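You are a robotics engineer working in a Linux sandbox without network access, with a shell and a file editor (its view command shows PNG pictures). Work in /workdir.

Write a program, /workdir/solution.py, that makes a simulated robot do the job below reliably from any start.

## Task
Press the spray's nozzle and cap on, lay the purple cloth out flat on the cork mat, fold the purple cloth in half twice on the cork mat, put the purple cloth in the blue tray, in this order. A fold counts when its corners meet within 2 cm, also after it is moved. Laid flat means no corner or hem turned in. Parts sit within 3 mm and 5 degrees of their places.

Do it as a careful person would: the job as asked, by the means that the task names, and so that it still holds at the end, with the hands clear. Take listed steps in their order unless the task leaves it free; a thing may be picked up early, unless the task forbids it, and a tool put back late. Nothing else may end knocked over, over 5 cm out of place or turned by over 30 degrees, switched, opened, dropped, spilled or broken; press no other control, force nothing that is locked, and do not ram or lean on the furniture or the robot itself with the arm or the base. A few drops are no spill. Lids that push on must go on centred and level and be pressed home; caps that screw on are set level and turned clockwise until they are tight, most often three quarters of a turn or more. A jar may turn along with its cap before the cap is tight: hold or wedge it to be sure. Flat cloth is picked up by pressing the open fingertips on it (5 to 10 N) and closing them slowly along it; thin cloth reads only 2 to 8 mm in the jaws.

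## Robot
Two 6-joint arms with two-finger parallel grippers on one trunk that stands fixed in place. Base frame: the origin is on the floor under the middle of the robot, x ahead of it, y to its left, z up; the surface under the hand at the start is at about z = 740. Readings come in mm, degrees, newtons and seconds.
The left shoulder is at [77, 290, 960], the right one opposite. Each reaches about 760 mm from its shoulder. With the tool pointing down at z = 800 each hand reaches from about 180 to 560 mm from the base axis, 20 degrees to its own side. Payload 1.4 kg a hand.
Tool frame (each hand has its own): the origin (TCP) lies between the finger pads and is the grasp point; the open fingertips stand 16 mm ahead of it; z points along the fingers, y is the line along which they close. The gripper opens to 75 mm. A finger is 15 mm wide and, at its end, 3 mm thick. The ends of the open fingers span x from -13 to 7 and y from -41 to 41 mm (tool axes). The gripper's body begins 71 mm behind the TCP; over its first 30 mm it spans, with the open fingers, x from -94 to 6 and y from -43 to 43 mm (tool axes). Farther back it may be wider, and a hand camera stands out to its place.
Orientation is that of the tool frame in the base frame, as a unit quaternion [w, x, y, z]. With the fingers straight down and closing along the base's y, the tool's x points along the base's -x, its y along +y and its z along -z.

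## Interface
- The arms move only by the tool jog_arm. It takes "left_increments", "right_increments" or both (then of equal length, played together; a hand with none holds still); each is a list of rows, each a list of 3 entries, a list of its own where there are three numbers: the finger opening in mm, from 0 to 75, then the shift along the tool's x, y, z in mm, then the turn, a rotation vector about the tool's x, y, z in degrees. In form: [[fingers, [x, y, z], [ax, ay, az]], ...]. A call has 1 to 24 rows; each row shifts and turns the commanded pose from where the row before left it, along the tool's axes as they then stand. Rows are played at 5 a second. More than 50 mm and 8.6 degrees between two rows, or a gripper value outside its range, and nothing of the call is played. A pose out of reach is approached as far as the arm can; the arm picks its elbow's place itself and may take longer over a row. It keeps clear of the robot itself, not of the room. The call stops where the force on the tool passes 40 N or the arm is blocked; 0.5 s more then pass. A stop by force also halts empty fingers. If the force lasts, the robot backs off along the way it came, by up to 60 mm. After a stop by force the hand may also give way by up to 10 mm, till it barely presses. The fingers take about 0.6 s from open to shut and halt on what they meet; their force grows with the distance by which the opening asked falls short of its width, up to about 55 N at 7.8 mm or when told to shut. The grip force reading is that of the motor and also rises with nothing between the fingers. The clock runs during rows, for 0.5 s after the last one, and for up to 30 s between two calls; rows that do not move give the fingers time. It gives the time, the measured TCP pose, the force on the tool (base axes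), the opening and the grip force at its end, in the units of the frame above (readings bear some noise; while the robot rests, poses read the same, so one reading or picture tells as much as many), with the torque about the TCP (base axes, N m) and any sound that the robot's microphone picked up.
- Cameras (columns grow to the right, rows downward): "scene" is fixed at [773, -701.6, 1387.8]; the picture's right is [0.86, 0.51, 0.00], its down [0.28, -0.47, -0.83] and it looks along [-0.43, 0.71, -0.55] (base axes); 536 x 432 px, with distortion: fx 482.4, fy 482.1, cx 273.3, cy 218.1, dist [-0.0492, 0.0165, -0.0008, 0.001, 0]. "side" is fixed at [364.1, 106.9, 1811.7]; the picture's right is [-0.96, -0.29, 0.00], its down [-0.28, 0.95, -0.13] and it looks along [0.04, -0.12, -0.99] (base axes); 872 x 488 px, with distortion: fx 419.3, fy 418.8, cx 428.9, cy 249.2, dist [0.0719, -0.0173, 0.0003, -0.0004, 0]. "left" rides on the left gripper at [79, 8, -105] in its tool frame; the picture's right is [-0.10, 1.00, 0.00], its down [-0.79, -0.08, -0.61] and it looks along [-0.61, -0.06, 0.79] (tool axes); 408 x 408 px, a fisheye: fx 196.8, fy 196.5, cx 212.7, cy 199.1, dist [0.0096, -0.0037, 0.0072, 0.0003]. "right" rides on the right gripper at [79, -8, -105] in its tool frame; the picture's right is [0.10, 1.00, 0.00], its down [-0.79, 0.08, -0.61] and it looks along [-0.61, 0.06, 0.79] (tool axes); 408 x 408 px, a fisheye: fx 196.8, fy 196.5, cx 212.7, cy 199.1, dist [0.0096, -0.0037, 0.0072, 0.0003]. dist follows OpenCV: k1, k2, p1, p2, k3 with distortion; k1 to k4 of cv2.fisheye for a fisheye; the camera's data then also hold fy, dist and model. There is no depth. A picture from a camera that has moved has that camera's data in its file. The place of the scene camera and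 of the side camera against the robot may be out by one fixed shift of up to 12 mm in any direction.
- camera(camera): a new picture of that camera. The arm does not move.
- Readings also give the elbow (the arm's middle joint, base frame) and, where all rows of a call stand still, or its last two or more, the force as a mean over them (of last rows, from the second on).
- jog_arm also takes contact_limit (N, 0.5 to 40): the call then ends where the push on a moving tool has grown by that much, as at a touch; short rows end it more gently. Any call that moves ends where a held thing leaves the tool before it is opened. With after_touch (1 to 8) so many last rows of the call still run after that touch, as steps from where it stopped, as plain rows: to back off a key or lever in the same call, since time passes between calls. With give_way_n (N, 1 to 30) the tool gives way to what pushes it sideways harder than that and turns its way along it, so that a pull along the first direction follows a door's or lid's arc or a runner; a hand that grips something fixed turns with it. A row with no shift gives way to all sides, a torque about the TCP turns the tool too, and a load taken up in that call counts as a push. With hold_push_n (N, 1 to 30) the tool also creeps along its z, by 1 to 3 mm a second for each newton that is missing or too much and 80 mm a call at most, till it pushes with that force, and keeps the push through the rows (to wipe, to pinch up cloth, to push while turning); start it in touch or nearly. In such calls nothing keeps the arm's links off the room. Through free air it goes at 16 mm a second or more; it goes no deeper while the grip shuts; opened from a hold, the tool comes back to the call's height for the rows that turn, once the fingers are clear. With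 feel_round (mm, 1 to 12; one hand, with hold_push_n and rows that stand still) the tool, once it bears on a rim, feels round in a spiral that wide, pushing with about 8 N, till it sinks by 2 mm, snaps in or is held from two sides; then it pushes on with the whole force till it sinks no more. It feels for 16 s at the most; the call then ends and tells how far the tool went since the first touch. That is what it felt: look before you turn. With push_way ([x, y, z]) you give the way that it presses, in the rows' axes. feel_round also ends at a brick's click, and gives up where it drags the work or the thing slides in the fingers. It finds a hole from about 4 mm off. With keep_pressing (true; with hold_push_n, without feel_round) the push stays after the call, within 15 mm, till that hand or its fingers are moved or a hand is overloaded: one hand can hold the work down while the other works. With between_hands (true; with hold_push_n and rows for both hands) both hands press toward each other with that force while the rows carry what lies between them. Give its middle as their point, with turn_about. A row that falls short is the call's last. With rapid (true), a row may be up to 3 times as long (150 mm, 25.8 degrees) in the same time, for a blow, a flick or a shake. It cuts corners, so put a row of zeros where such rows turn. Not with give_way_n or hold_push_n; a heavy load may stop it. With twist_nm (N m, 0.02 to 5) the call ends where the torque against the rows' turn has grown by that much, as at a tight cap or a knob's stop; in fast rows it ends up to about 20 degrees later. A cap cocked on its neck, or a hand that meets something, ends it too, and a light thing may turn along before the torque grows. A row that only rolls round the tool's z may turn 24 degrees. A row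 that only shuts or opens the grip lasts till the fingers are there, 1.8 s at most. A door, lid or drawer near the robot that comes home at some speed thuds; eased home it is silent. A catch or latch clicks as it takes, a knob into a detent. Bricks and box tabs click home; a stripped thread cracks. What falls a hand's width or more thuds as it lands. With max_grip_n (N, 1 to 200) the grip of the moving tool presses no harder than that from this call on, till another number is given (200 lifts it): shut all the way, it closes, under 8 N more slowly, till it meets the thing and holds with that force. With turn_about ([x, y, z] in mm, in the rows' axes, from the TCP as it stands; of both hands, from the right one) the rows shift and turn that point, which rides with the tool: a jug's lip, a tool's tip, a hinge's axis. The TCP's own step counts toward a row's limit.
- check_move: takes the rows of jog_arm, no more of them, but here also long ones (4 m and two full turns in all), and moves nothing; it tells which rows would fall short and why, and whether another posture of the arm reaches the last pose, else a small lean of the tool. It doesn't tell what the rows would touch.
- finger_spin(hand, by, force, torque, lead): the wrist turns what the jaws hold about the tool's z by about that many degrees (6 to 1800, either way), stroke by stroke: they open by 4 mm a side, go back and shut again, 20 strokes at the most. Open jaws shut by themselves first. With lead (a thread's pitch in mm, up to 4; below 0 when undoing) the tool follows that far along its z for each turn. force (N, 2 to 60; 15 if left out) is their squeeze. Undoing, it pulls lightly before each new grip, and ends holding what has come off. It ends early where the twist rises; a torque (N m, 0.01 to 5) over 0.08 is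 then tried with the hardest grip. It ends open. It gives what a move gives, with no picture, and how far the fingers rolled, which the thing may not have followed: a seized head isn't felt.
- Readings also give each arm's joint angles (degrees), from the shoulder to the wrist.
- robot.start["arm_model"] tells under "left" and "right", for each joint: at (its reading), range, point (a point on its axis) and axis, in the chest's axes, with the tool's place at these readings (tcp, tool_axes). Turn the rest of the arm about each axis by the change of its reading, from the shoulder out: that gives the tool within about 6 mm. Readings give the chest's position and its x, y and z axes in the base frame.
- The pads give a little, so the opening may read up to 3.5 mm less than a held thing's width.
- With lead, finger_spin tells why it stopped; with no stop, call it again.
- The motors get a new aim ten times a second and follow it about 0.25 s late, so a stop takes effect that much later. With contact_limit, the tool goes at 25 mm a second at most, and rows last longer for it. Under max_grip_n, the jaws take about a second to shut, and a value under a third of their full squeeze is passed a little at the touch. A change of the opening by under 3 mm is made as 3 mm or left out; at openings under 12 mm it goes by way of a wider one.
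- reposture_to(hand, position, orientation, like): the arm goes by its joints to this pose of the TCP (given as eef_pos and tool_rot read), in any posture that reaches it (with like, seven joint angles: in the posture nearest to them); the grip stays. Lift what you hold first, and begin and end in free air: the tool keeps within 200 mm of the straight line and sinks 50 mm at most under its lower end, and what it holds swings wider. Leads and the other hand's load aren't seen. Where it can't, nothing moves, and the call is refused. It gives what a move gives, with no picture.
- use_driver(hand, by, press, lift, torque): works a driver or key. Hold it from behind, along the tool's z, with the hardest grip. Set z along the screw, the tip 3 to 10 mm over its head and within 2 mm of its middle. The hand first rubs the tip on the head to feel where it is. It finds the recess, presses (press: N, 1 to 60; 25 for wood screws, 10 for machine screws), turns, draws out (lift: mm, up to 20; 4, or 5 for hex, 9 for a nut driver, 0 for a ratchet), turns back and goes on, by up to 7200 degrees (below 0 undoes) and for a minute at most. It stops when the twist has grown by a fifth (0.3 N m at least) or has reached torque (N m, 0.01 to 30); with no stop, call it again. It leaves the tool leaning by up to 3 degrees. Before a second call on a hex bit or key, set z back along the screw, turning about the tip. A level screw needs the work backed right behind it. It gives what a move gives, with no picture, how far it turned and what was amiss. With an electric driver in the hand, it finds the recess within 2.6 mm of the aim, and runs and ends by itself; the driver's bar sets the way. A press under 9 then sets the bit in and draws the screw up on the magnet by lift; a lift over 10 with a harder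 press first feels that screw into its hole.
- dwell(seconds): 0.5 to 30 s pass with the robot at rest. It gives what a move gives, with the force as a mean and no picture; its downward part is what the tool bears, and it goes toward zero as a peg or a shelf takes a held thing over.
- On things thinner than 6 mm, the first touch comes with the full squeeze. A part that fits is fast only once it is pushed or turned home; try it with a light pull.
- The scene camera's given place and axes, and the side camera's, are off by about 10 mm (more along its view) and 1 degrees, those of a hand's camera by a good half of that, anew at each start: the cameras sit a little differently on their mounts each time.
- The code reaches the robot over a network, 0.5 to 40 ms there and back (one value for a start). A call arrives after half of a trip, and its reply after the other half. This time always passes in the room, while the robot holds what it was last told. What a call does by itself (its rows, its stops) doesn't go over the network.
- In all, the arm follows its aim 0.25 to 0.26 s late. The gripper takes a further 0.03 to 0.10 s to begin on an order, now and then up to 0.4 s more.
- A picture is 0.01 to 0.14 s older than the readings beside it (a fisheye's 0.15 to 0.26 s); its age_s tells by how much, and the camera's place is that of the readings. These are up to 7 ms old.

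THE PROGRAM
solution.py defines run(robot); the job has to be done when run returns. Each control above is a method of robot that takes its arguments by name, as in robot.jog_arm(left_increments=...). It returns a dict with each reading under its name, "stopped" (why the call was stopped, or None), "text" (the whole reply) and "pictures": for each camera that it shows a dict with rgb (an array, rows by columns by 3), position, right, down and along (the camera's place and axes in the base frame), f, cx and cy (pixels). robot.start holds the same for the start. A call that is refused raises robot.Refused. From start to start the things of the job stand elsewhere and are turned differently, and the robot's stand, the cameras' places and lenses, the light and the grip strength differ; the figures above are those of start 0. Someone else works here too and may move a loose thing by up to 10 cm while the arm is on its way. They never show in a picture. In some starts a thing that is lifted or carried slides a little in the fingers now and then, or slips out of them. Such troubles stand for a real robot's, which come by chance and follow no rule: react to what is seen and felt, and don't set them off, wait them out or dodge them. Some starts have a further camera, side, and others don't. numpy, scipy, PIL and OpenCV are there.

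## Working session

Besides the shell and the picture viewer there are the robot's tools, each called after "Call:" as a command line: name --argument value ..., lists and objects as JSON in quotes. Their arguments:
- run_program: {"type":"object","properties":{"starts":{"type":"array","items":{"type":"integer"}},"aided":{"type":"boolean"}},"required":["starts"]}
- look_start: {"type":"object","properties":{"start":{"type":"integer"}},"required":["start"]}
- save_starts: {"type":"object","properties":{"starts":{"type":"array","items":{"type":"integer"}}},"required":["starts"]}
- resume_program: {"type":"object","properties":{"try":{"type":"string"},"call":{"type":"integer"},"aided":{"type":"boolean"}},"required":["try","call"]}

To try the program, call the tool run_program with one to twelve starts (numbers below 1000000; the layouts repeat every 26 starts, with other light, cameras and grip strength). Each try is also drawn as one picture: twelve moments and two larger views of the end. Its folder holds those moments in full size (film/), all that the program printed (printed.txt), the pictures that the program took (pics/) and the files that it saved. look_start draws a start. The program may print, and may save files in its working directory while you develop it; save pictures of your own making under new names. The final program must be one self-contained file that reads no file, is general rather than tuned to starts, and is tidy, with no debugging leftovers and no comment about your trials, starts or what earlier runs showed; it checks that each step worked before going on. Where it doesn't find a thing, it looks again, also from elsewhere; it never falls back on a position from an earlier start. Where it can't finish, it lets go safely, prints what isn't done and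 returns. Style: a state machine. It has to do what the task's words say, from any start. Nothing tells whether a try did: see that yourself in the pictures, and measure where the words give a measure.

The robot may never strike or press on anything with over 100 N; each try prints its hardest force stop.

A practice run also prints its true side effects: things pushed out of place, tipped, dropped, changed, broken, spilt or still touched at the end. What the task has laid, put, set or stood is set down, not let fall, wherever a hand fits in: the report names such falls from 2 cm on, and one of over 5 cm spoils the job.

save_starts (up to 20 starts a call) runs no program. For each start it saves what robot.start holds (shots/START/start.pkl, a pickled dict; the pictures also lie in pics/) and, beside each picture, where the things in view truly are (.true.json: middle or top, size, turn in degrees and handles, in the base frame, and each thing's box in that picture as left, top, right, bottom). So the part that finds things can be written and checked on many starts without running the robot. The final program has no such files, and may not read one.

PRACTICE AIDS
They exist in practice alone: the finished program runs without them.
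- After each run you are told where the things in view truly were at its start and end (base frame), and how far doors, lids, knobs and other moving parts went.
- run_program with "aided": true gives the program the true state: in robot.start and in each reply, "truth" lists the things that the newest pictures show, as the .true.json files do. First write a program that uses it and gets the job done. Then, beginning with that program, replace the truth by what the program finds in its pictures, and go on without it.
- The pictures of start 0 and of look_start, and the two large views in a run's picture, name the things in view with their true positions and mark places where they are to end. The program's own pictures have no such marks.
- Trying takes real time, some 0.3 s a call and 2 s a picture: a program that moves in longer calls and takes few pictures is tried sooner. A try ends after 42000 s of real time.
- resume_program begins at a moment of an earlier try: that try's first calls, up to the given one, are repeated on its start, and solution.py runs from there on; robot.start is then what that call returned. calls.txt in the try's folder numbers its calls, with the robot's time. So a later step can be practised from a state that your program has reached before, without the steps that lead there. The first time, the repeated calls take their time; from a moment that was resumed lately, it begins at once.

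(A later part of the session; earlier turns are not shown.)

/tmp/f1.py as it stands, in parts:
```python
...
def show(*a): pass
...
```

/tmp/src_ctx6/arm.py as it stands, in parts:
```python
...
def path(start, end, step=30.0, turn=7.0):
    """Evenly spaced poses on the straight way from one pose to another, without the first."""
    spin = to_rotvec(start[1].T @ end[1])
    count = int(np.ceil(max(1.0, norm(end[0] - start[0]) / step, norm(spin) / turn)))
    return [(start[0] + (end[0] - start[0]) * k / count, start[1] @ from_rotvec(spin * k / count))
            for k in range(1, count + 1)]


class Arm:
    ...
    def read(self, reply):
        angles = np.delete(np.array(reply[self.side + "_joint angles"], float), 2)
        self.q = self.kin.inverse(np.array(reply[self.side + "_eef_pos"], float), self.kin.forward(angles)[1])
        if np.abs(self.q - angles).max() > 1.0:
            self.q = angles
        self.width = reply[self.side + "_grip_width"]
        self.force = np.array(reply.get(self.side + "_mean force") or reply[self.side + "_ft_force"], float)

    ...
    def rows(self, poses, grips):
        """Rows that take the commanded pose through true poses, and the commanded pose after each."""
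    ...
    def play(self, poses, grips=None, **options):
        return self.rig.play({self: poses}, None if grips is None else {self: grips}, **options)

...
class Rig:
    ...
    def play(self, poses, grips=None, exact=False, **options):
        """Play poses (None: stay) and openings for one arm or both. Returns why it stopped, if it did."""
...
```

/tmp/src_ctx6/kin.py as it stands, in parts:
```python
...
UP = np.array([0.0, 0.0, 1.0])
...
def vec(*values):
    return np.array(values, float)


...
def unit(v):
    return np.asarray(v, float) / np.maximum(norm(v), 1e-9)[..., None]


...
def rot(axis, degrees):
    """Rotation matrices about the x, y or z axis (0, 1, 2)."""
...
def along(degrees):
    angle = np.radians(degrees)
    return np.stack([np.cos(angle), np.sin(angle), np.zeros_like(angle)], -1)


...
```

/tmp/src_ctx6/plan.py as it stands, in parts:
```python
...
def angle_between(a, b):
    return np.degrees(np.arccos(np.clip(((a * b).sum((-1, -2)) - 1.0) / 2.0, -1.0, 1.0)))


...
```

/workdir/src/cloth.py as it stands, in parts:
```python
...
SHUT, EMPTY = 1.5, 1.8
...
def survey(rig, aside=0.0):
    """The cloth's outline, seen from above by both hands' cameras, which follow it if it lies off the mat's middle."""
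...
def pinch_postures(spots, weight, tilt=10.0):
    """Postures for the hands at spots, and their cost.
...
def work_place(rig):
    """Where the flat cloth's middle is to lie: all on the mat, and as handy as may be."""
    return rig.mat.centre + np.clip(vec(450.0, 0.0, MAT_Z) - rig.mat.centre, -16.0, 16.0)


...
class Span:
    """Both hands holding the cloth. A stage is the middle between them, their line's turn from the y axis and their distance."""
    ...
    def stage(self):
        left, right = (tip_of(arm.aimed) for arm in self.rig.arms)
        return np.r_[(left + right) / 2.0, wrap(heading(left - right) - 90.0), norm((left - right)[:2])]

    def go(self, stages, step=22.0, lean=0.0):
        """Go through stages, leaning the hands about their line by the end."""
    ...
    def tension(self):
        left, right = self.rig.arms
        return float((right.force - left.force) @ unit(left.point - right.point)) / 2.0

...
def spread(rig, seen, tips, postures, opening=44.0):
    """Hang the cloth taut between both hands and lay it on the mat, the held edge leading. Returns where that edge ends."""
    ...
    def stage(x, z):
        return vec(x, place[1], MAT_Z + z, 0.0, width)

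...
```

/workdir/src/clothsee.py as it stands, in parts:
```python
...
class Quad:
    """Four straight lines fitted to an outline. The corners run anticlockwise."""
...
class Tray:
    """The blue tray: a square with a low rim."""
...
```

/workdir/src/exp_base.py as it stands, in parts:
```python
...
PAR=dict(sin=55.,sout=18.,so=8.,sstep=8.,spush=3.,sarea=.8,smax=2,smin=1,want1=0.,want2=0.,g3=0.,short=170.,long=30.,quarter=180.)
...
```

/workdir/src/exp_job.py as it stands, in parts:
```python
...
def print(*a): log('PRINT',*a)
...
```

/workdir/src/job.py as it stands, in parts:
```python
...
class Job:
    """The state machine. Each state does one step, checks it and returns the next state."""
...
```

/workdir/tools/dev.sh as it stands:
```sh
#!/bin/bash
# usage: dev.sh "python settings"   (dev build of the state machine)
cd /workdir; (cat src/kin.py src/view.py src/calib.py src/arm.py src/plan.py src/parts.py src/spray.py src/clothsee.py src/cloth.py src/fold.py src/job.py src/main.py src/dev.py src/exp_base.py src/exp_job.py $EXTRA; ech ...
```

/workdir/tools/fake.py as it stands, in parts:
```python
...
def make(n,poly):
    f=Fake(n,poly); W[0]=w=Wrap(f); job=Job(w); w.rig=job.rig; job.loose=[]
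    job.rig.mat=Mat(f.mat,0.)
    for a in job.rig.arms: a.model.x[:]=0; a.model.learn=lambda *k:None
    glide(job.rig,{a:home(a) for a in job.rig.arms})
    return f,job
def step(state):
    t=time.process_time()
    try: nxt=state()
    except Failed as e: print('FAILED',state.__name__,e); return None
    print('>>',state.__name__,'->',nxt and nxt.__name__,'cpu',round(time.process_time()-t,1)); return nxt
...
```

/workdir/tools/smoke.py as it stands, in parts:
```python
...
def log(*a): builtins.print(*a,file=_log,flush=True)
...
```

View /workdir/view/t.png

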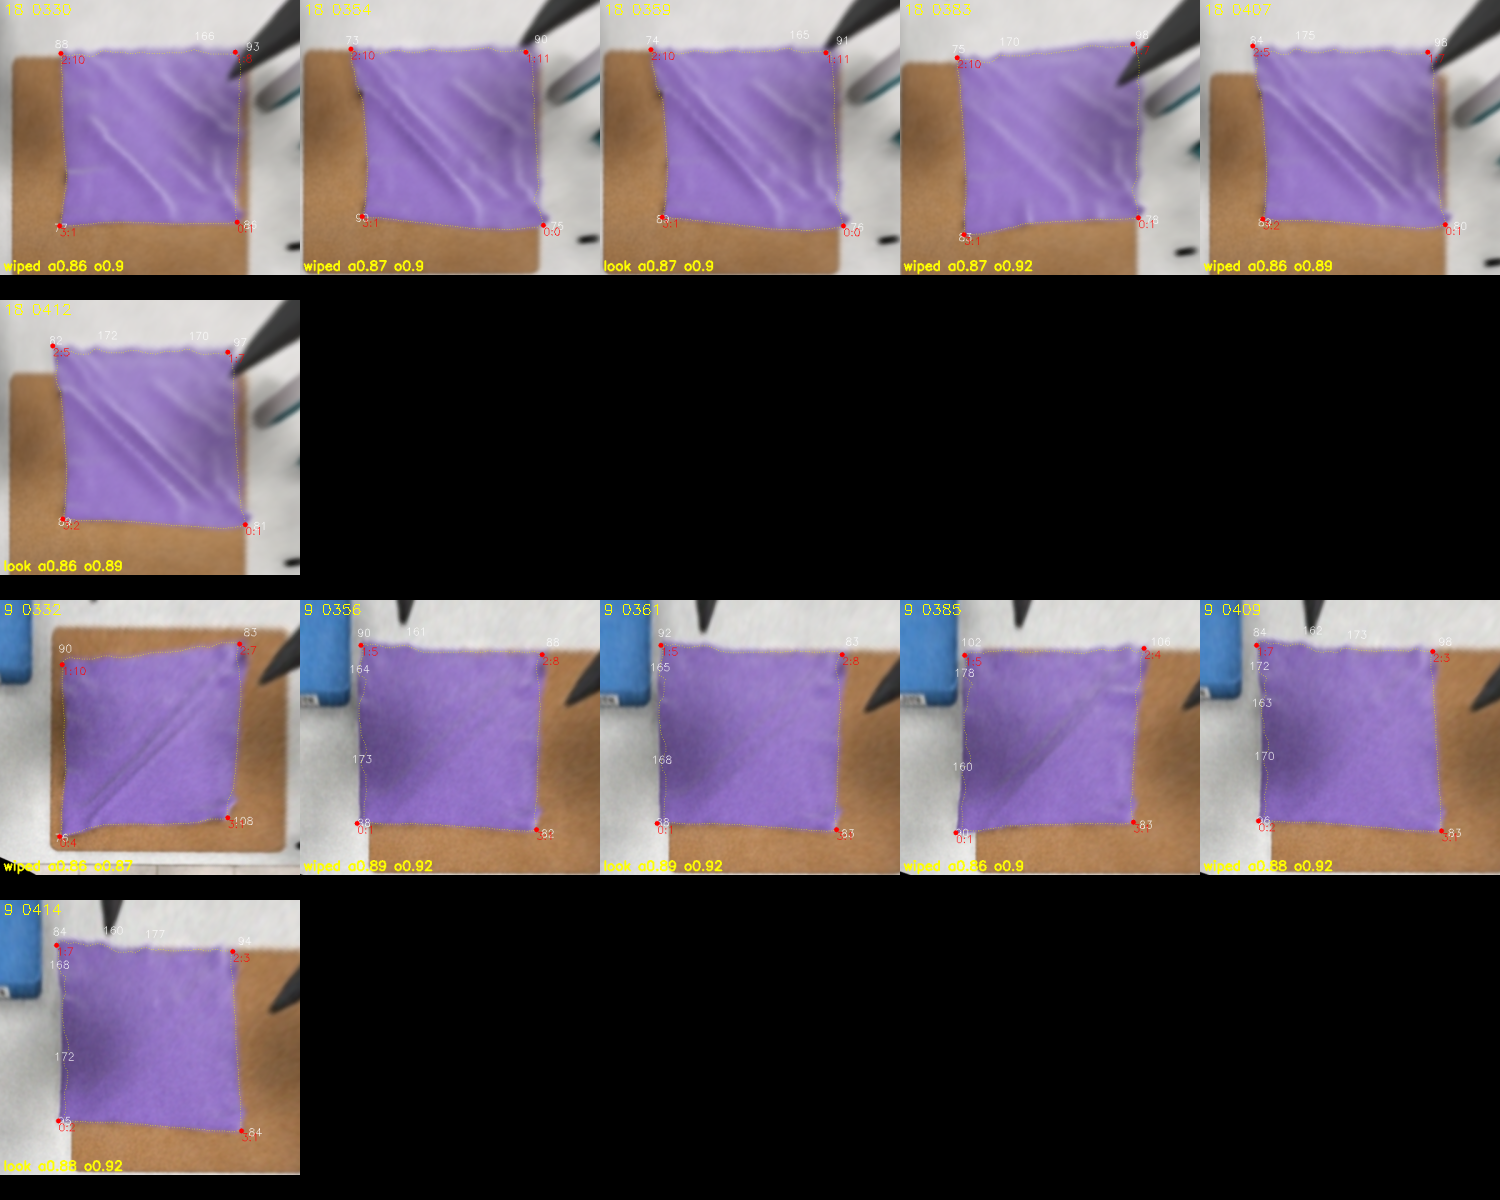

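```bash
cd /workdir; for s in 6 18 9; do grep -E "QUAD|TRUE|MISS|E1|E2|halves" runs/037_start$s/dev.txt | cut -c1-150 | awk '/fold1|halves|E1|E2|MISS|fold2|tray/ {print; next} {last2=last1; last1=$0} END{}' | head -34; echo; done; cat tools/seq.py | head -30
```

```text
[187]       halves left 151.5 150.0 [140,140,-149,-153][-6,280,281,-6]
[189]       halves right 144.5 151.0 [139,139,-150,-154][-274,12,13,-275]
[193]       halves left 117.0 130.5 [112,127,-132,-131][-23,268,278,-16]
[193]    E1 left -15.0 w 2.9 (-86, 21)
[197]       halves left 121.5 131.0 [115,129,-129,-133][-22,267,278,-10]
[197]    E1 left -11.0 w 2.9 (-86, 21)
[201]       halves left 120.0 127.0 [114,128,-130,-128][-24,266,277,-14]
[201]    E1 left -8.5 w 2.6 (-86, 21)
[203]       halves right 129.5 131.5 [115,129,-129,-127][-284,5,16,-275]
[203]    E1 right 4.5 w 2.3 (93, 21)
[207]       halves right 128.0 134.0 [112,127,-129,-131][-283,6,20,-273]
[207]    E1 right 0.5 w 2.3 (94, 21)
[224]    QUAD fold1 area 0.51 sides [151.2 296.4 149.  297.9] gaps [2.4 3.4 4.1 3. ] wob 2.7
[224]    TRUE fold1 0.52 top 755.0 sides [287.   7. 290.   5.] z [2. 5. 1. 3.]
[224]    MISS1 [[0,3],[1,2]] ['[-4,2,-1]', '[-3,5,4]']
[243]       halves left 146.5 149.0 [143,-144,-149,141][54,57,60,58]
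[256]       halves left 132.5 139.5 [130,-135,-137,132][51,58,60,57]
[256]    E2 0 -4.5 w 3.9 (0, 30)
[265]       halves left 120.5 126.5 [118,-120,-122,124][29,29,31,28]
[265]    E2 1 -3.5 w 3.6 (-1, 30)
[281]    QUAD fold2 area 0.25 sides [145.5 141.9 162.1 148.6] gaps [7.7 9.8 7.6 6.6] wob 7.3
[281]    TRUE fold2 0.26 top 780.0 sides [30.  9.  6. 29.] z [ 4. 12.  6.  4.]
[281]    MISS2 fold2 max 34 first ['[11,27,0]', '[-2,7,6]'] second ['[-15,-25,8]', '[-2,-5,2]']
[315]    QUAD tray area 0.24 sides [131.  138.5 156.4 153.9] gaps [3.  4.1 0.2 8.2] wob 8.0
[315]    TRUE tray 0.26 top 777.0 sides [23.  7.  2. 21.] z [ 4. 13.  8.  7.]
[315]    MISS2 tray max 23 first ['[14,16,-3]', '[-2,4,5]'] second ['[-16,-14,9]', '[0,-2,1]']

[312]       halves left 143.0 146.5 [-141,128,137,-144][285,269,-17,-8]
[314]       halves right 138.5 145.0 [-140,129,138,-143][21,5,-281,-272]
[318]       halves left 121.5 126.0 [-131,117,118,-121][278,260,-27,-18]
[318]    E1 left -1.0 w 2.8 (-89, 20)
[320]       halves right 125.5 134.5 [-130,118,120,-119][20,1,-286,-276]
[320]    E1 right -2.5 w 2.4 (90, 20)
[337]    QUAD fold1 area 0.5 sides [146.7 303.7 149.7 292.4] gaps [ 3.7  2.7 10.7  3.7] wob 7.0
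[337]    TRUE fold1 0.5 top 758.0 sides [ 22. 283.  12. 295.] z [ 6. 13. 15.  9.]
[337]    MISS1 [[2,3],[1,0]] ['[-7,7,6]', '[-8,19,7]']
[356]       halves left 159.0 154.0 [-149,-130,153,146][59,50,46,53]
[369]       halves left 143.5 150.5 [-150,-118,136,132][71,58,54,61]
[369]    E2 0 -12.0 w 3.0 (0, 30)
[378]       halves left 124.5 144.0 [-144,-112,115,117][34,23,35,39]
[378]    E2 1 -20.0 w 3.0 (0, 30)
[384]       halves left 126.0 143.5 [-141,-110,117,119][33,22,40,45]
[384]    E2 2 -20.0 w 3.2 (0, 30)
[390]       halves left 126.0 145.5 [-143,-111,114,117][29,20,44,49]
[390]    E2 3 -20.0 w 3.0 (0, 30)

[314]       halves left 157.5 156.0 [-141,143,147,-136][-8,-9,282,274]
[316]       halves right 148.5 152.0 [-141,143,146,-137][-276,-277,14,7]
[320]       halves left 139.0 136.0 [-127,129,129,-125][-19,-13,282,271]
[320]    E1 left 1.5 w 2.7 (-91, 21)
[322]       halves right 132.0 136.0 [-126,130,131,-124][-282,-276,19,8]
[322]    E1 right -0.5 w 2.7 (88, 21)
[339]    QUAD fold1 area 0.5 sides [152.  291.7 147.2 298.6] gaps [4.1 3.2 4.4 2.2] wob 6.3
[339]    TRUE fold1 0.51 top 770.0 sides [ 15. 285.  27. 272.] z [ 9. 22. 26. 20.]
[339]    MISS1 [[1,0],[2,3]] ['[-4,-6,13]', '[17,-20,6]']
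[358]       halves left 153.5 165.0 [145,139,-146,-126][57,53,55,38]
[371]       halves left 150.0 141.5 [144,135,-129,-105][56,55,67,55]
[371]    E2 0 20.0 w 3.9 (0, 30)
[380]       halves left 143.5 126.5 [136,127,-115,-96][21,20,46,30]
[380]    E2 1 20.0 w 3.1 (0, 30)
[386]       halves left 142.0 127.5 [134,125,-117,-97][18,17,48,33]
[386]    E2 2 20.0 w 3.1 (0, 30)
[392]       halves left 141.0 124.0 [133,124,-112,-100][14,13,52,34]
[392]    E2 3 20.0 w 2.7 (0, 30)

# usage: seq.py RUN cols width [tags regex] : tagged scene pictures (cropped about the cloth) and top views, in call order
exec(open('/workdir/tools/ck.py').read())
import re
S,mat=shots(sys.argv[1]); out=[]
for v in S:
    if v.tag and re.search(sys.argv[4] if len(sys.argv)>4 else '.',v.tag):
        if v.fisheye: out.append((v.n,cv2.resize(v.bgr[110:270,125:285],None,fx=3,fy=3,interpolation=cv2.INTER_CUBIC),v.tag)); continue
        m=purple(v.image)>.5; b=blobs(m,100)
        if not b: continue
        ys,xs=np.nonzero(b[0]); u,w=int(xs.mean()),int(ys.mean()); h=85
        im=cv2.copyMakeBorder(v.bgr,h,h,h,h,0)[w:w+2*h,u:u+2*h]; out.append((v.n,cv2.resize(im,None,fx=3,fy=3,interpolation=cv2.INTER_CUBIC),v.tag))
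for f in glob.glob(glob.glob('runs/'+sys.argv[1])[0]+'/top_*.png'): out.append((int(f[-8:-4]),cv2.imread(f)[:,20:460],''))
out.sort(key=lambda o:o[0]); out=eval('out'+os.environ.get('SEL',''))
mont([o[1] for o in out],'view/a.png',int(sys.argv[2]),int(sys.argv[3]),[f'{o[0]} {o[2]}' for o in out])
```

```bash
cd /workdir && for s in 6 18 9; do tools/py tools/seq.py 037_start$s 4 408 close >/dev/null; cp view/a.png view/a$s.png; done; python3 -c "
from PIL import Image
ims=[Image.open(f'view/a{s}.png') for s in (6,18,9)];c=Image.new('RGB',(max(i.width for i in ims),sum(i.height for i in ims)));y=0
for i in ims: c.paste(i,(0,y));y+=i.height
c.save('view/t.png');print(c.size)"
```

```text
(1632, 4080)
```

View /workdir/view/t.png

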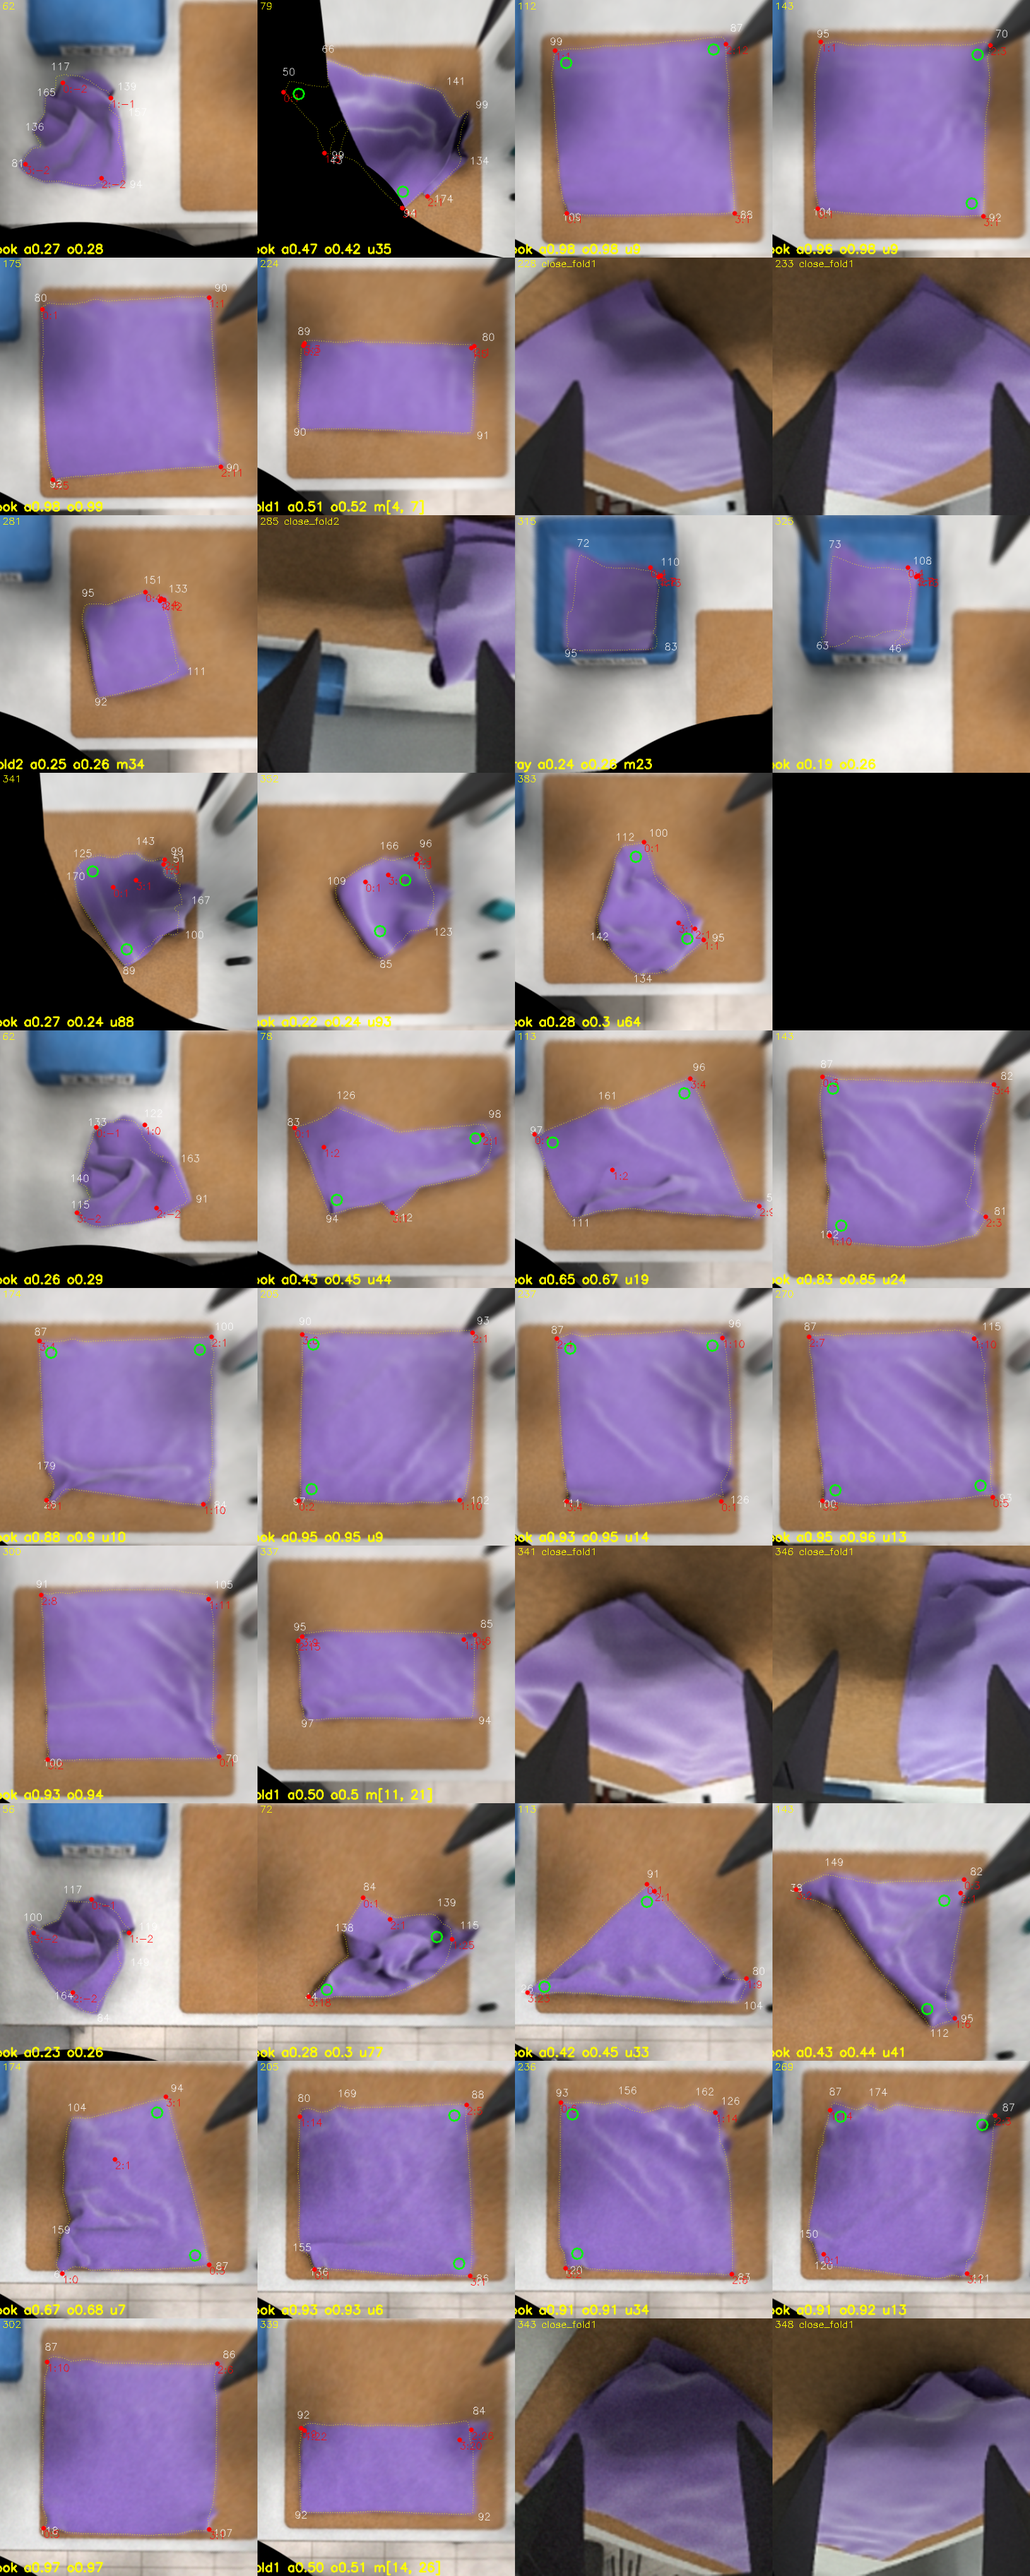

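```bash
cd /workdir && cat > src/exp_damage.py <<'EOF'
_stretch=Span.stretch
def _st(self,most):
    if PAR['tens']==0: return self.stage()[4]+PAR['wid']
    w=_stretch(self,most); log('   tension',round(self.tension(),1),round(w))
    if PAR['tens']>1:
        s=self.stage(); s[4]+=PAR['tens']; self.go([s],5.); self.rig.play({self.rig.left:[None]*3}); log('   tension',round(self.tension(),1))
    return w
Span.stretch=_st
_stroke=stroke
def stroke(rig,shifts,openings,push):
    if openings[0]==SHUT and PAR['unp']==0:
        return rig.play(dict.fromkeys(shifts,[None]*4),dict.fromkeys(shifts,np.linspace(SHUT,30.,5)[1:]))
    return _stroke(rig,shifts,openings,push)
def damage(self):
    globals()['SHUT']=PAR['shut']
    rig=self.rig; q=Quad(self.seen)
    near=q.corners[np.argsort(q.corners[:,0]*PAR['side'])[:2]]; near=near[np.argsort(-near[:,1])]
    spots={a:(c+unit(q.centre-c)*PAR['depth'],np.cross(UP,unit(q.centre-c)) if PAR['jaws']=='t' else unit(q.centre-c) if PAR['jaws']=='r' else along(90.) if PAR['jaws']=='y' else along(0.)) for a,c in zip(rig.arms,near)}
    postures,cost=pinch_postures(spots,PAR['jw'])
    spread(rig,self.seen,{a:s[0] for a,s in spots.items()},postures,PAR['open'])
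    self.seen=survey(rig); show(self.seen,Quad(self.seen),'look')
    self.visits['d']=self.visits.get('d',0)+1
    if self.visits['d']<PAR['n']: return self.damage
    globals()['SHUT']=1.5
    return self.fold_first
Job.damage=damage
PAR.update(tens=1,wid=0.,unp=1,shut=1.5,side=1,depth=26.,jaws='t',jw=.3,open=44.,n=4)
EOF
EXTRA=src/exp_damage.py tools/dev.sh "NOSPRAY=1;TMAX=600;FORCE='damage';STOP=('fold_second','look_at_cloth');NOREC=1;TAG='h';VARIANTS=[{},dict(tens=0),dict(tens=14),dict(tens=0,depth=42.),dict(tens=0,unp=0),dict(tens=0,jaws='y',jw=2.,depth=34.,open=36.)]"; cat tools/smoke.py | head -30; cat /tmp/f1.py | head -40
```

```text
# runs the whole dev run() against the fake robot with a fake truth, to catch code errors
exec(open('/workdir/tools/fake.py').read())
import json,sys
n=int(sys.argv[1]) if len(sys.argv)>1 else 0
def rect(c,hx,hy,yaw=0): return (np.array([[hx,hy],[-hx,hy],[-hx,-hy],[hx,-hy]])@rot(2,yaw)[:2,:2].T+c[:2])
f=Fake(n,rect(vec(0,0,0),148,148,2)); things=json.load(open(f'/workdir/shots/{n}/pics/000_scene.true.json'))['things']; f.start['truth']=things; m=f.mat
def wrapstate(name,poly):
    g=getattr(Job,name)
    def h(self):
        r=g(self); f.poly=poly; return r
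    h.__name__=name; setattr(Job,name,h)
wrapstate('fold_first',rect(vec(max(m[0]-140,355)+62,m[1],0)-m,73,148,-2)); wrapstate('fold_second',rect(vec(min(m[0],470)-20,m[1]+150,0)-62*Job.LANE-m,73,73,20))
wrapstate('stow_cloth',rect(vec(190,330,0),73,73,20)); wrapstate('check_tray',rect(vec(0,0,0),100,148,2))
def cal(self):
    self.rig.mat=Mat(f.mat,0.)
    for a in self.rig.arms: a.model.x[:]=0; a.model.learn=lambda *k:None
    glide(self.rig,{a:home(a) for a in self.rig.arms}); return self.find_parts
cal.__name__='calibrate'; Job.calibrate=cal
import types as _t
_log=open('/tmp/dev.txt','w')
def log(*a): builtins.print(*a,file=_log,flush=True)
CHECK=STOP=(); NOSPRAY=1; TMAX=float(sys.argv[2]) if len(sys.argv)>2 else 260; run(f)
L=open('/tmp/dev.txt').read().split('\n'); builtins.print([l.split()[1] for l in L if l.startswith('STATE')]); builtins.print('\n'.join(l for l in L if 'FAILED' in l or 'Error' in l or 'File' in l or 'END' in l))
exec(open('/workdir/tools/fake.py').read())
import time,sys
print=builtins.print
def log(*a):
    if str(a[0]).strip() not in('hover','QUAD','halves','tray'): print(*[np.round(x,1) if isinstance(x,float) else x for x in a])
def rel(tag,arms,way,wish): print('   ',tag,int(angle_between(arms[0].axes,wish)),end='')
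def show(*a): pass
def rect(c,hx,hy,yaw=0): return (np.array([[hx,hy],[-hx,hy],[-hx,-hy],[hx,-hy]])@rot(2,yaw)[:2,:2].T+c[:2])
for n in map(int,sys.argv[1:]):
    f,job=make(n,[[0,0]]*4); rig=job.rig; m=rig.mat.centre; print('=====',n,m)
    f.poly=rect(work_place(rig)-m,148,148,2); step(job.locate_tray); step(job.look_at_cloth); step(job.fold_first)
    f.poly=rect(vec(max(m[0]-140,355)+62,work_place(rig)[1],0)-m,73,148,-2); step(job.check_first); step(job.fold_second)
    f.poly=rect(vec(min(m[0],470)-20,m[1]+150,0)-62*job.LANE-m,73,73,20); step(job.check_second); step(job.stow_cloth)
    f.poly=rect(vec(190,330,0),73,73,20); step(job.check_tray)
```

```bash
cd /workdir && cat > tools/force.py <<'EOF'
# usage: force.py layout state flat|strip|stripx|quarter [PAR overrides]  : one state against the fake robot
exec(open('/workdir/tools/fake.py').read())
import sys
print=builtins.print
def log(*a):
    if str(a[0]).strip() not in('hover','QUAD','halves','tray'): print(*[np.round(x,1) if isinstance(x,float) else x for x in a])
def rel(tag,arms,way,wish): print('   ',tag,int(angle_between(arms[0].axes,wish)),end='')
def show(*a): pass
def rect(c,hx,hy,yaw=0): return (np.array([[hx,hy],[-hx,hy],[-hx,-hy],[hx,-hy]])@rot(2,yaw)[:2,:2].T+c[:2])
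if len(sys.argv)>4: PAR.update(eval(sys.argv[4]))
for n in map(int,sys.argv[1].split(',')):
    f,job=make(n,[[0,0]]*4); rig=job.rig; m=rig.mat.centre; print('=====',n,m)
    f.poly=dict(flat=rect(work_place(rig)-m,148,148,2),strip=rect(vec(max(m[0]-140,355)+62,work_place(rig)[1],0)-m,73,148,-2),stripx=rect(vec(-25,0,0),148,73,-2),
      quarter=rect(vec(min(m[0],470)-20,m[1]+150,0)-62*along(105.)-m,73,73,20))[sys.argv[3]]
    job.rig.tray=Tray(m+[195,330,0],0.); job.seen=survey(rig); step(getattr(job,sys.argv[2]))
EOF
tools/py tools/force.py 6 damage flat 2>&1 | tail -8 | cut -c1-200; tools/py tools/force.py 6 damage flat "dict(tens=14,unp=0,jaws='y')" 2>&1 | tail -4| cut -c1-200; rm -rf /tmp/var_h_*
```

```text
===== 6 [438. -70. 743.]
   pinch [('l', [-0.3, -14.1, 2.0], 2.5, np.float64(0.0)), ('r', [-1.5, 15.2, 2.0], 2.5, np.float64(0.0))]
   tension 0.0 327
   laid -1.0 2.1 226.1 327.1 [((-47, 10), (-45, 10)), ((42, 10), (45, 10))]
>> damage -> damage cpu 3.2
   tension 0.0 329
   tension 0.0
   laid -1.0 2.1 211.5 328.5 [((-2, 10), (0, 10)), ((-2, 10), (0, 10))]
>> damage -> damage cpu 3.3
```

Call:
resume_program --try "037_start6" --call 176 --aided true

```text
start 6: the program ran to its end; ended at 314 s after 23 calls; force stops 0; side effects: cl cloth is still touched; picture: runs/042_start6/film.png
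truly, at the start (base frame, mm): screen spray bottle middle [599.0, -309.0, 797.0], turned 13.0 degrees; black spray nozzle middle [357.0, -319.0, 748.0], turned -60.0 degrees; teal spray cap middle [430.0, -328.0, 753.0], turned -111.0 degrees; purple cloth middle [398.0, 292.0, 759.0], its own corners [[478.0, 321.0, 741.0], [451.0, 239.0, 742.0], [314.0, 256.0, 741.0], [339.0, 386.0, 741.0]], 28% lying open; cork mat top [438.0, -70.0, 743.0], turned -90.0 degrees; blue tray top [633.0, 260.0, 744.0], turned -90.0 degrees; new display middle [391.0, -456.0, 755.0], turned -90.0 degrees; cracked display middle [458.0, -607.0, 775.0], turned -90.0 degrees; small parts board middle [463.0, -456.0, 746.0], turned -90.0 degrees; blue keypad cover middle [458.0, -633.0, 777.0], turned -90.0 degrees
truly, at the end (base frame, mm): screen spray bottle middle [599.0, -309.0, 797.0], turned 13.0 degrees; black spray nozzle middle [357.0, -319.0, 748.0], turned -60.0 degrees; teal spray cap middle [430.0, -328.0, 753.0], turned -111.0 degrees; purple cloth middle [716.0, -74.0, 953.0], its own corners [[720.0, 43.0, 797.0], [749.0, -220.0, 837.0], [677.0, -190.0, 1041.0], [687.0, 84.0, 1060.0]], 13% lying open; cork mat top [438.0, -70.0, 743.0], turned -90.0 degrees; blue tray top [633.0, 260.0, 744.0], turned -90.0 degrees; blue tray middle [633.0, 260.0, 755.0], turned -90.0 degrees
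```

Call:
resume_program --try "037_start6" --call 176 --aided true

```text
start 6: the program ran to its end; ended at 310 s after 20 calls; force stops 0; side effects: cl cloth is still touched; picture: runs/043_start6/film.png
truly, at the start (base frame, mm): screen spray bottle middle [599.0, -309.0, 797.0], turned 13.0 degrees; black spray nozzle middle [357.0, -319.0, 748.0], turned -60.0 degrees; teal spray cap middle [430.0, -328.0, 753.0], turned -111.0 degrees; purple cloth middle [398.0, 292.0, 759.0], its own corners [[478.0, 321.0, 741.0], [451.0, 239.0, 742.0], [314.0, 256.0, 741.0], [339.0, 386.0, 741.0]], 28% lying open; cork mat top [438.0, -70.0, 743.0], turned -90.0 degrees; blue tray top [633.0, 260.0, 744.0], turned -90.0 degrees; new display middle [391.0, -456.0, 755.0], turned -90.0 degrees; cracked display middle [458.0, -607.0, 775.0], turned -90.0 degrees; small parts board middle [463.0, -456.0, 746.0], turned -90.0 degrees; blue keypad cover middle [458.0, -633.0, 777.0], turned -90.0 degrees
truly, at the end (base frame, mm): screen spray bottle middle [599.0, -309.0, 797.0], turned 13.0 degrees; black spray nozzle middle [357.0, -319.0, 748.0], turned -60.0 degrees; teal spray cap middle [430.0, -328.0, 753.0], turned -111.0 degrees; purple cloth middle [396.0, -143.0, 901.0], its own corners [[436.0, -58.0, 744.0], [449.0, -195.0, 835.0], [352.0, -177.0, 1068.0], [416.0, -211.0, 827.0]], 14% lying open; cork mat top [438.0, -70.0, 743.0], turned -90.0 degrees; blue tray top [633.0, 260.0, 744.0], turned -90.0 degrees; new display middle [391.0, -456.0, 755.0], turned -90.0 degrees; small parts board middle [463.0, -456.0, 746.0], turned -90.0 degrees
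```

Call:
resume_program --try "037_start6" --call 176 --aided true

```text
start 6: the program ran to its end; ended at 303 s after 16 calls; force stops 0; side effects: cl cloth is still touched; picture: runs/044_start6/film.png
truly, at the start (base frame, mm): screen spray bottle middle [599.0, -309.0, 797.0], turned 13.0 degrees; black spray nozzle middle [357.0, -319.0, 748.0], turned -60.0 degrees; teal spray cap middle [430.0, -328.0, 753.0], turned -111.0 degrees; purple cloth middle [398.0, 292.0, 759.0], its own corners [[478.0, 321.0, 741.0], [451.0, 239.0, 742.0], [314.0, 256.0, 741.0], [339.0, 386.0, 741.0]], 28% lying open; cork mat top [438.0, -70.0, 743.0], turned -90.0 degrees; blue tray top [633.0, 260.0, 744.0], turned -90.0 degrees; new display middle [391.0, -456.0, 755.0], turned -90.0 degrees; cracked display middle [458.0, -607.0, 775.0], turned -90.0 degrees; small parts board middle [463.0, -456.0, 746.0], turned -90.0 degrees; blue keypad cover middle [458.0, -633.0, 777.0], turned -90.0 degrees
truly, at the end (base frame, mm): screen spray bottle middle [599.0, -309.0, 797.0], turned 13.0 degrees; black spray nozzle middle [357.0, -319.0, 748.0], turned -60.0 degrees; teal spray cap middle [430.0, -328.0, 753.0], turned -111.0 degrees; purple cloth middle [386.0, -64.0, 945.0], its own corners [[369.0, 58.0, 794.0], [445.0, -197.0, 826.0], [347.0, -188.0, 1060.0], [365.0, 80.0, 1068.0]], 13% lying open; cork mat top [438.0, -70.0, 743.0], turned -90.0 degrees; blue tray top [633.0, 260.0, 744.0], turned -90.0 degrees; new display middle [391.0, -456.0, 755.0], turned -90.0 degrees; small parts board middle [463.0, -456.0, 746.0], turned -90.0 degrees
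```

Call:
resume_program --try "037_start6" --call 176 --aided true

```text
start 6: the program ran to its end; ended at 529 s after 138 calls; force stops 0; side effects: none; picture: runs/045_start6/film.png
truly, at the start (base frame, mm): screen spray bottle middle [599.0, -309.0, 797.0], turned 13.0 degrees; black spray nozzle middle [357.0, -319.0, 748.0], turned -60.0 degrees; teal spray cap middle [430.0, -328.0, 753.0], turned -111.0 degrees; purple cloth middle [398.0, 292.0, 759.0], its own corners [[478.0, 321.0, 741.0], [451.0, 239.0, 742.0], [314.0, 256.0, 741.0], [339.0, 386.0, 741.0]], 28% lying open; cork mat top [438.0, -70.0, 743.0], turned -90.0 degrees; blue tray top [633.0, 260.0, 744.0], turned -90.0 degrees; new display middle [391.0, -456.0, 755.0], turned -90.0 degrees; cracked display middle [458.0, -607.0, 775.0], turned -90.0 degrees; small parts board middle [463.0, -456.0, 746.0], turned -90.0 degrees; blue keypad cover middle [458.0, -633.0, 777.0], turned -90.0 degrees
truly, at the end (base frame, mm): screen spray bottle middle [599.0, -309.0, 797.0], turned 13.0 degrees; black spray nozzle middle [357.0, -319.0, 748.0], turned -60.0 degrees; teal spray cap middle [430.0, -328.0, 753.0], turned -111.0 degrees; purple cloth middle [416.0, -50.0, 747.0], its own corners [[427.0, 64.0, 751.0], [449.0, -176.0, 747.0], [444.0, -201.0, 744.0], [471.0, 83.0, 746.0]], 50% lying open; cork mat top [438.0, -70.0, 743.0], turned -90.0 degrees; blue tray top [633.0, 260.0, 744.0], turned -90.0 degrees; new display middle [391.0, -456.0, 755.0], turned -90.0 degrees; small parts board middle [463.0, -456.0, 746.0], turned -90.0 degrees; blue tray middle [633.0, 260.0, 755.0], turned -90.0 degrees
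```

Call:
resume_program --try "037_start6" --call 176 --aided true

```text
start 6: the program ran to its end; ended at 516 s after 138 calls; force stops 0; side effects: none; picture: runs/046_start6/film.png
truly, at the start (base frame, mm): screen spray bottle middle [599.0, -309.0, 797.0], turned 13.0 degrees; black spray nozzle middle [357.0, -319.0, 748.0], turned -60.0 degrees; teal spray cap middle [430.0, -328.0, 753.0], turned -111.0 degrees; purple cloth middle [398.0, 292.0, 759.0], its own corners [[478.0, 321.0, 741.0], [451.0, 239.0, 742.0], [314.0, 256.0, 741.0], [339.0, 386.0, 741.0]], 28% lying open; cork mat top [438.0, -70.0, 743.0], turned -90.0 degrees; blue tray top [633.0, 260.0, 744.0], turned -90.0 degrees; new display middle [391.0, -456.0, 755.0], turned -90.0 degrees; cracked display middle [458.0, -607.0, 775.0], turned -90.0 degrees; small parts board middle [463.0, -456.0, 746.0], turned -90.0 degrees; blue keypad cover middle [458.0, -633.0, 777.0], turned -90.0 degrees
truly, at the end (base frame, mm): screen spray bottle middle [599.0, -309.0, 797.0], turned 13.0 degrees; black spray nozzle middle [357.0, -319.0, 748.0], turned -60.0 degrees; teal spray cap middle [430.0, -328.0, 753.0], turned -111.0 degrees; purple cloth middle [420.0, -54.0, 749.0], its own corners [[408.0, 78.0, 745.0], [418.0, -169.0, 745.0], [506.0, -212.0, 744.0], [517.0, 79.0, 757.0]], 56% lying open; cork mat top [438.0, -70.0, 743.0], turned -90.0 degrees; blue tray top [633.0, 260.0, 744.0], turned -90.0 degrees; new display middle [391.0, -456.0, 755.0], turned -90.0 degrees; small parts board middle [463.0, -456.0, 746.0], turned -90.0 degrees; blue tray middle [633.0, 260.0, 755.0], turned -90.0 degrees
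```

Call:
resume_program --try "037_start6" --call 176 --aided true

```text
start 6: the program ran to its end; ended at 549 s after 147 calls; force stops 0; side effects: none; picture: runs/047_start6/film.png
truly, at the start (base frame, mm): screen spray bottle middle [599.0, -309.0, 797.0], turned 13.0 degrees; black spray nozzle middle [357.0, -319.0, 748.0], turned -60.0 degrees; teal spray cap middle [430.0, -328.0, 753.0], turned -111.0 degrees; purple cloth middle [398.0, 292.0, 759.0], its own corners [[478.0, 321.0, 741.0], [451.0, 239.0, 742.0], [314.0, 256.0, 741.0], [339.0, 386.0, 741.0]], 28% lying open; cork mat top [438.0, -70.0, 743.0], turned -90.0 degrees; blue tray top [633.0, 260.0, 744.0], turned -90.0 degrees; new display middle [391.0, -456.0, 755.0], turned -90.0 degrees; cracked display middle [458.0, -607.0, 775.0], turned -90.0 degrees; small parts board middle [463.0, -456.0, 746.0], turned -90.0 degrees; blue keypad cover middle [458.0, -633.0, 777.0], turned -90.0 degrees
truly, at the end (base frame, mm): screen spray bottle middle [599.0, -309.0, 797.0], turned 13.0 degrees; black spray nozzle middle [357.0, -319.0, 748.0], turned -60.0 degrees; teal spray cap middle [430.0, -328.0, 753.0], turned -111.0 degrees; purple cloth middle [417.0, -49.0, 754.0], its own corners [[529.0, 62.0, 755.0], [443.0, 60.0, 748.0], [424.0, -85.0, 763.0], [474.0, -141.0, 757.0]], 41% lying open; cork mat top [438.0, -70.0, 743.0], turned -90.0 degrees; blue tray top [633.0, 260.0, 744.0], turned -90.0 degrees; new display middle [391.0, -456.0, 755.0], turned -90.0 degrees; small parts board middle [463.0, -456.0, 746.0], turned -90.0 degrees; blue tray middle [633.0, 260.0, 755.0], turned -90.0 degrees
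```

```bash
cd /workdir; for r in 042 043 044 045 046 047; do grep -E "VARIANT|TRUE|MISS|FAILED|tension|pinch|STOP|E1" runs/${r}_start6/dev.txt | sed 's/np.float64//g' | cut -c1-130 | head -20; echo; done; ls -ld --time-style=full-iso runs/04[2-7]*/dev.txt | cut -c30-
```

```text
[176] VARIANT {}
[191]    pinch [('l', [-4.4, -7.7, 0.9], 2.1, (6.0)), ('r', [-9.2, 9.9, 1.2], 2.9, (9.6))]
[198]    tension 3.9 278
[199] FAILED the cloth was not carried all the way (it left the fingers)

[176] VARIANT {'tens': 0}
[191]    pinch [('l', [-4.0, -9.3, 1.2], 1.8, (5.0)), ('r', [-8.7, 10.6, 1.5], 2.9, (9.5))]
[195] STOP jog_arm stopped in row 11 (left hand): the held thing left the tool; the commanded pose is now the measured one
[195]    repinch left 29.9
[196] FAILED the cloth was not carried all the way (it left the fingers)

[176] VARIANT {'tens': 14}
[191]    pinch [('l', [-3.9, -8.7, 1.2], 2.1, (5.4)), ('r', [-9.4, 10.5, 1.2], 2.9, (10.3))]
[192] FAILED the cloth was not carried all the way (it left the fingers)

[176] VARIANT {'tens': 0, 'depth': 42.0}
[191]    pinch [('l', [-1.1, -7.9, 1.0], 2.3, (7.9)), ('r', [-3.3, 9.3, 1.4], 2.3, (9.0))]
[204]    TRUE look 0.92 top 760.0 sides [289. 281. 268. 283.] z [1. 1. 6. 5.]
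[214]    pinch [('l', [-1.6, -8.9, 0.6], 2.3, (12.0)), ('r', [-0.6, 12.3, 2.8], 2.6, (0.8))]
[227]    TRUE look 0.84 top 781.0 sides [288. 280. 243. 274.] z [1. 1. 9. 6.]
[237]    pinch [('l', [-0.9, -6.5, 0.5], 2.3, (10.0)), ('r', [0.5, 10.7, 3.5], 2.6, (-0.1))]
[250]    TRUE look 0.75 top 767.0 sides [288. 251. 294. 138.] z [1. 1. 1. 1.]
[260]    pinch [('l', [-0.2, -6.9, 1.1], 3.9, (9.4)), ('r', [2.9, 10.8, 3.1], 2.6, (1.3))]
[273]    TRUE look 0.67 top 775.0 sides [235. 247. 285. 126.] z [1. 1. 1. 1.]
[290]    E1 left 4.0 w 2.9 (-77, 21)
[292]    E1 right 7.5 w 2.9 (103, 21)
[296]    E1 right 7.5 w 2.9 (103, 21)
[300]    E1 right 7.5 w 2.6 (103, 21)
[314]    TRUE fold1 0.5 top 767.0 sides [241.  26. 285.  48.] z [8. 4. 1. 3.]
[314]    MISS1 [[0,3],[1,2]] ['[-44,-19,5]', '[5,25,3]']

[176] VARIANT {'tens': 0, 'unp': 0}
[191]    pinch [('l', [-4.0, -9.3, 1.3], 1.8, (7.1)), ('r', [-8.2, 9.9, 1.4], 2.6, (6.6))]
[195]    repinch left 2.1
[207]    TRUE look 0.87 top 768.0 sides [267. 281. 270. 277.] z [ 1.  1. 11.  1.]
[217]    pinch [('l', [1.8, -7.8, -0.3], 2.9, (8.9)), ('r', [-3.1, 6.7, 1.2], 2.6, (9.3))]
[229]    TRUE look 0.83 top 772.0 sides [289. 271. 239. 267.] z [ 1.  1. 15. 14.]
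[239]    pinch [('l', [-3.6, -9.5, 1.7], 8.3, (9.4)), ('r', [-0.2, 13.8, 3.0], 3.4, (1.1))]
[251]    TRUE look 0.75 top 779.0 sides [289. 273. 218. 224.] z [ 1.  1. 21.  1.]
[261]    pinch [('l', [-3.4, -7.8, 0.9], 2.1, (8.0)), ('r', [1.4, 13.7, 3.3], 3.4, (0.9))]
[273]    TRUE look 0.6 top 784.0 sides [250. 224. 241. 129.] z [ 1.  1. 18. 15.]
[290]    E1 left 3.0 w 3.4 (-85, 21)
[292]    E1 right -92.5 w 2.3 (95, 20)
[296]    E1 right -82.0 w 2.3 (94, 20)
[300]    E1 right -84.0 w 2.9 (94, 21)
[314]    TRUE fold1 0.56 top 777.0 sides [247.  98. 291. 110.] z [ 2.  2.  1. 14.]
[314]    MISS1 [[0,3],[1,2]] ['[-109,-2,-12]', '[-88,43,1]']

[176] VARIANT {'tens': 0, 'jaws': 'y', 'jw': 2.0, 'depth': 34.0, 'open': 36.0}
[191]    pinch [('l', [-0.1, -9.9, 1.5], 2.6, (10.8)), ('r', [-2.9, 7.3, 1.5], 1.8, (9.7))]
[195]    repinch right 2.9
[208]    TRUE look 0.93 top 760.0 sides [289. 271. 276. 275.] z [ 1.  1. 11.  1.]
[218]    pinch [('l', [-0.5, -10.8, 1.5], 3.1, (8.5)), ('r', [0.4, 17.6, 4.2], 2.1, (0.5))]
[236]    TRUE look 0.49 top 774.0 sides [179. 175. 174. 169.] z [ 8. -2.  1.  3.]
[246]    pinch [('l', [-6.2, -5.5, -1.4], 2.1, (4.1)), ('r', [7.6, 8.1, 0.8], 3.4, (11.1))]
[259]    TRUE look 0.51 top 777.0 sides [150. 226. 183. 164.] z [1. 1. 5. 1.]
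[269]    pinch [('l', [7.7, -19.2, 1.3], 3.6, (8.7)), ('r', [-6.2, 10.5, -0.7], 3.1, (9.9))]
[282]    TRUE look 0.51 top 788.0 sides [116. 193. 235. 152.] z [1. 1. 9. 1.]
[299]    E1 left -19.5 w 2.6 (-91, 21)
[303]    E1 left -15.5 w 2.3 (-91, 21)
[307]    E1 left -15.5 w 2.6 (-91, 21)
[309]    E1 right -1.5 w 3.4 (87, 26)
[323]    TRUE fold1 0.41 top 778.0 sides [ 86. 147.  75. 210.] z [12.  5. 20. 14.]
[323]    MISS1 [[1,0],[2,3]] ['[-86,-2,-7]', '[-50,56,6]']

 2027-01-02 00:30:40.790341705 +0000 runs/042_start6/dev.txt
 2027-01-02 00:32:47.064302483 +0000 runs/043_start6/dev.txt
 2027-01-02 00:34:25.484966999 +0000 runs/044_start6/dev.txt
 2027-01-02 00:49:41.076873741 +0000 runs/045_start6/dev.txt
 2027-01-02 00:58:26.564895905 +0000 runs/046_start6/dev.txt
 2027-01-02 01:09:29.812923880 +0000 runs/047_start6/dev.txt
```

```bash
cd /workdir && cat > tools/rows.py <<'EOF'
# usage: rows.py width RUN RUN ... : one row of top views per run -> view/t.png
import sys,glob,cv2,numpy as np,os
w=int(sys.argv[1]); rows=[]
for r in sys.argv[2:]:
    for d in sorted(glob.glob(f'/workdir/runs/{r}*')):
        fs=eval('sorted(glob.glob(d+"/top_*.png"))'+os.environ.get('SEL',''))
        ims=[cv2.resize(cv2.imread(f)[:,20:460],(w,w),interpolation=cv2.INTER_AREA) for f in fs]
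        for im,f in zip(ims,fs): cv2.putText(im,os.path.basename(d)[:3]+'/'+d.split('start')[-1]+' '+f[-8:-4],(2,12),0,.4,(0,255,255),1)
        if ims: rows.append(ims)
if os.environ.get('PACK'):
    al=sum(rows,[]); n=int(os.environ['PACK']); rows=[al[i:i+n] for i in range(0,len(al),n)]
n=max(map(len,rows)); cv2.imwrite('/workdir/view/t.png',np.vstack([np.hstack(r+[np.zeros((w,w,3),np.uint8)]*(n-len(r))) for r in rows]))
EOF
python3 tools/rows.py 280 045 046 047
```

```text
(no output)
```

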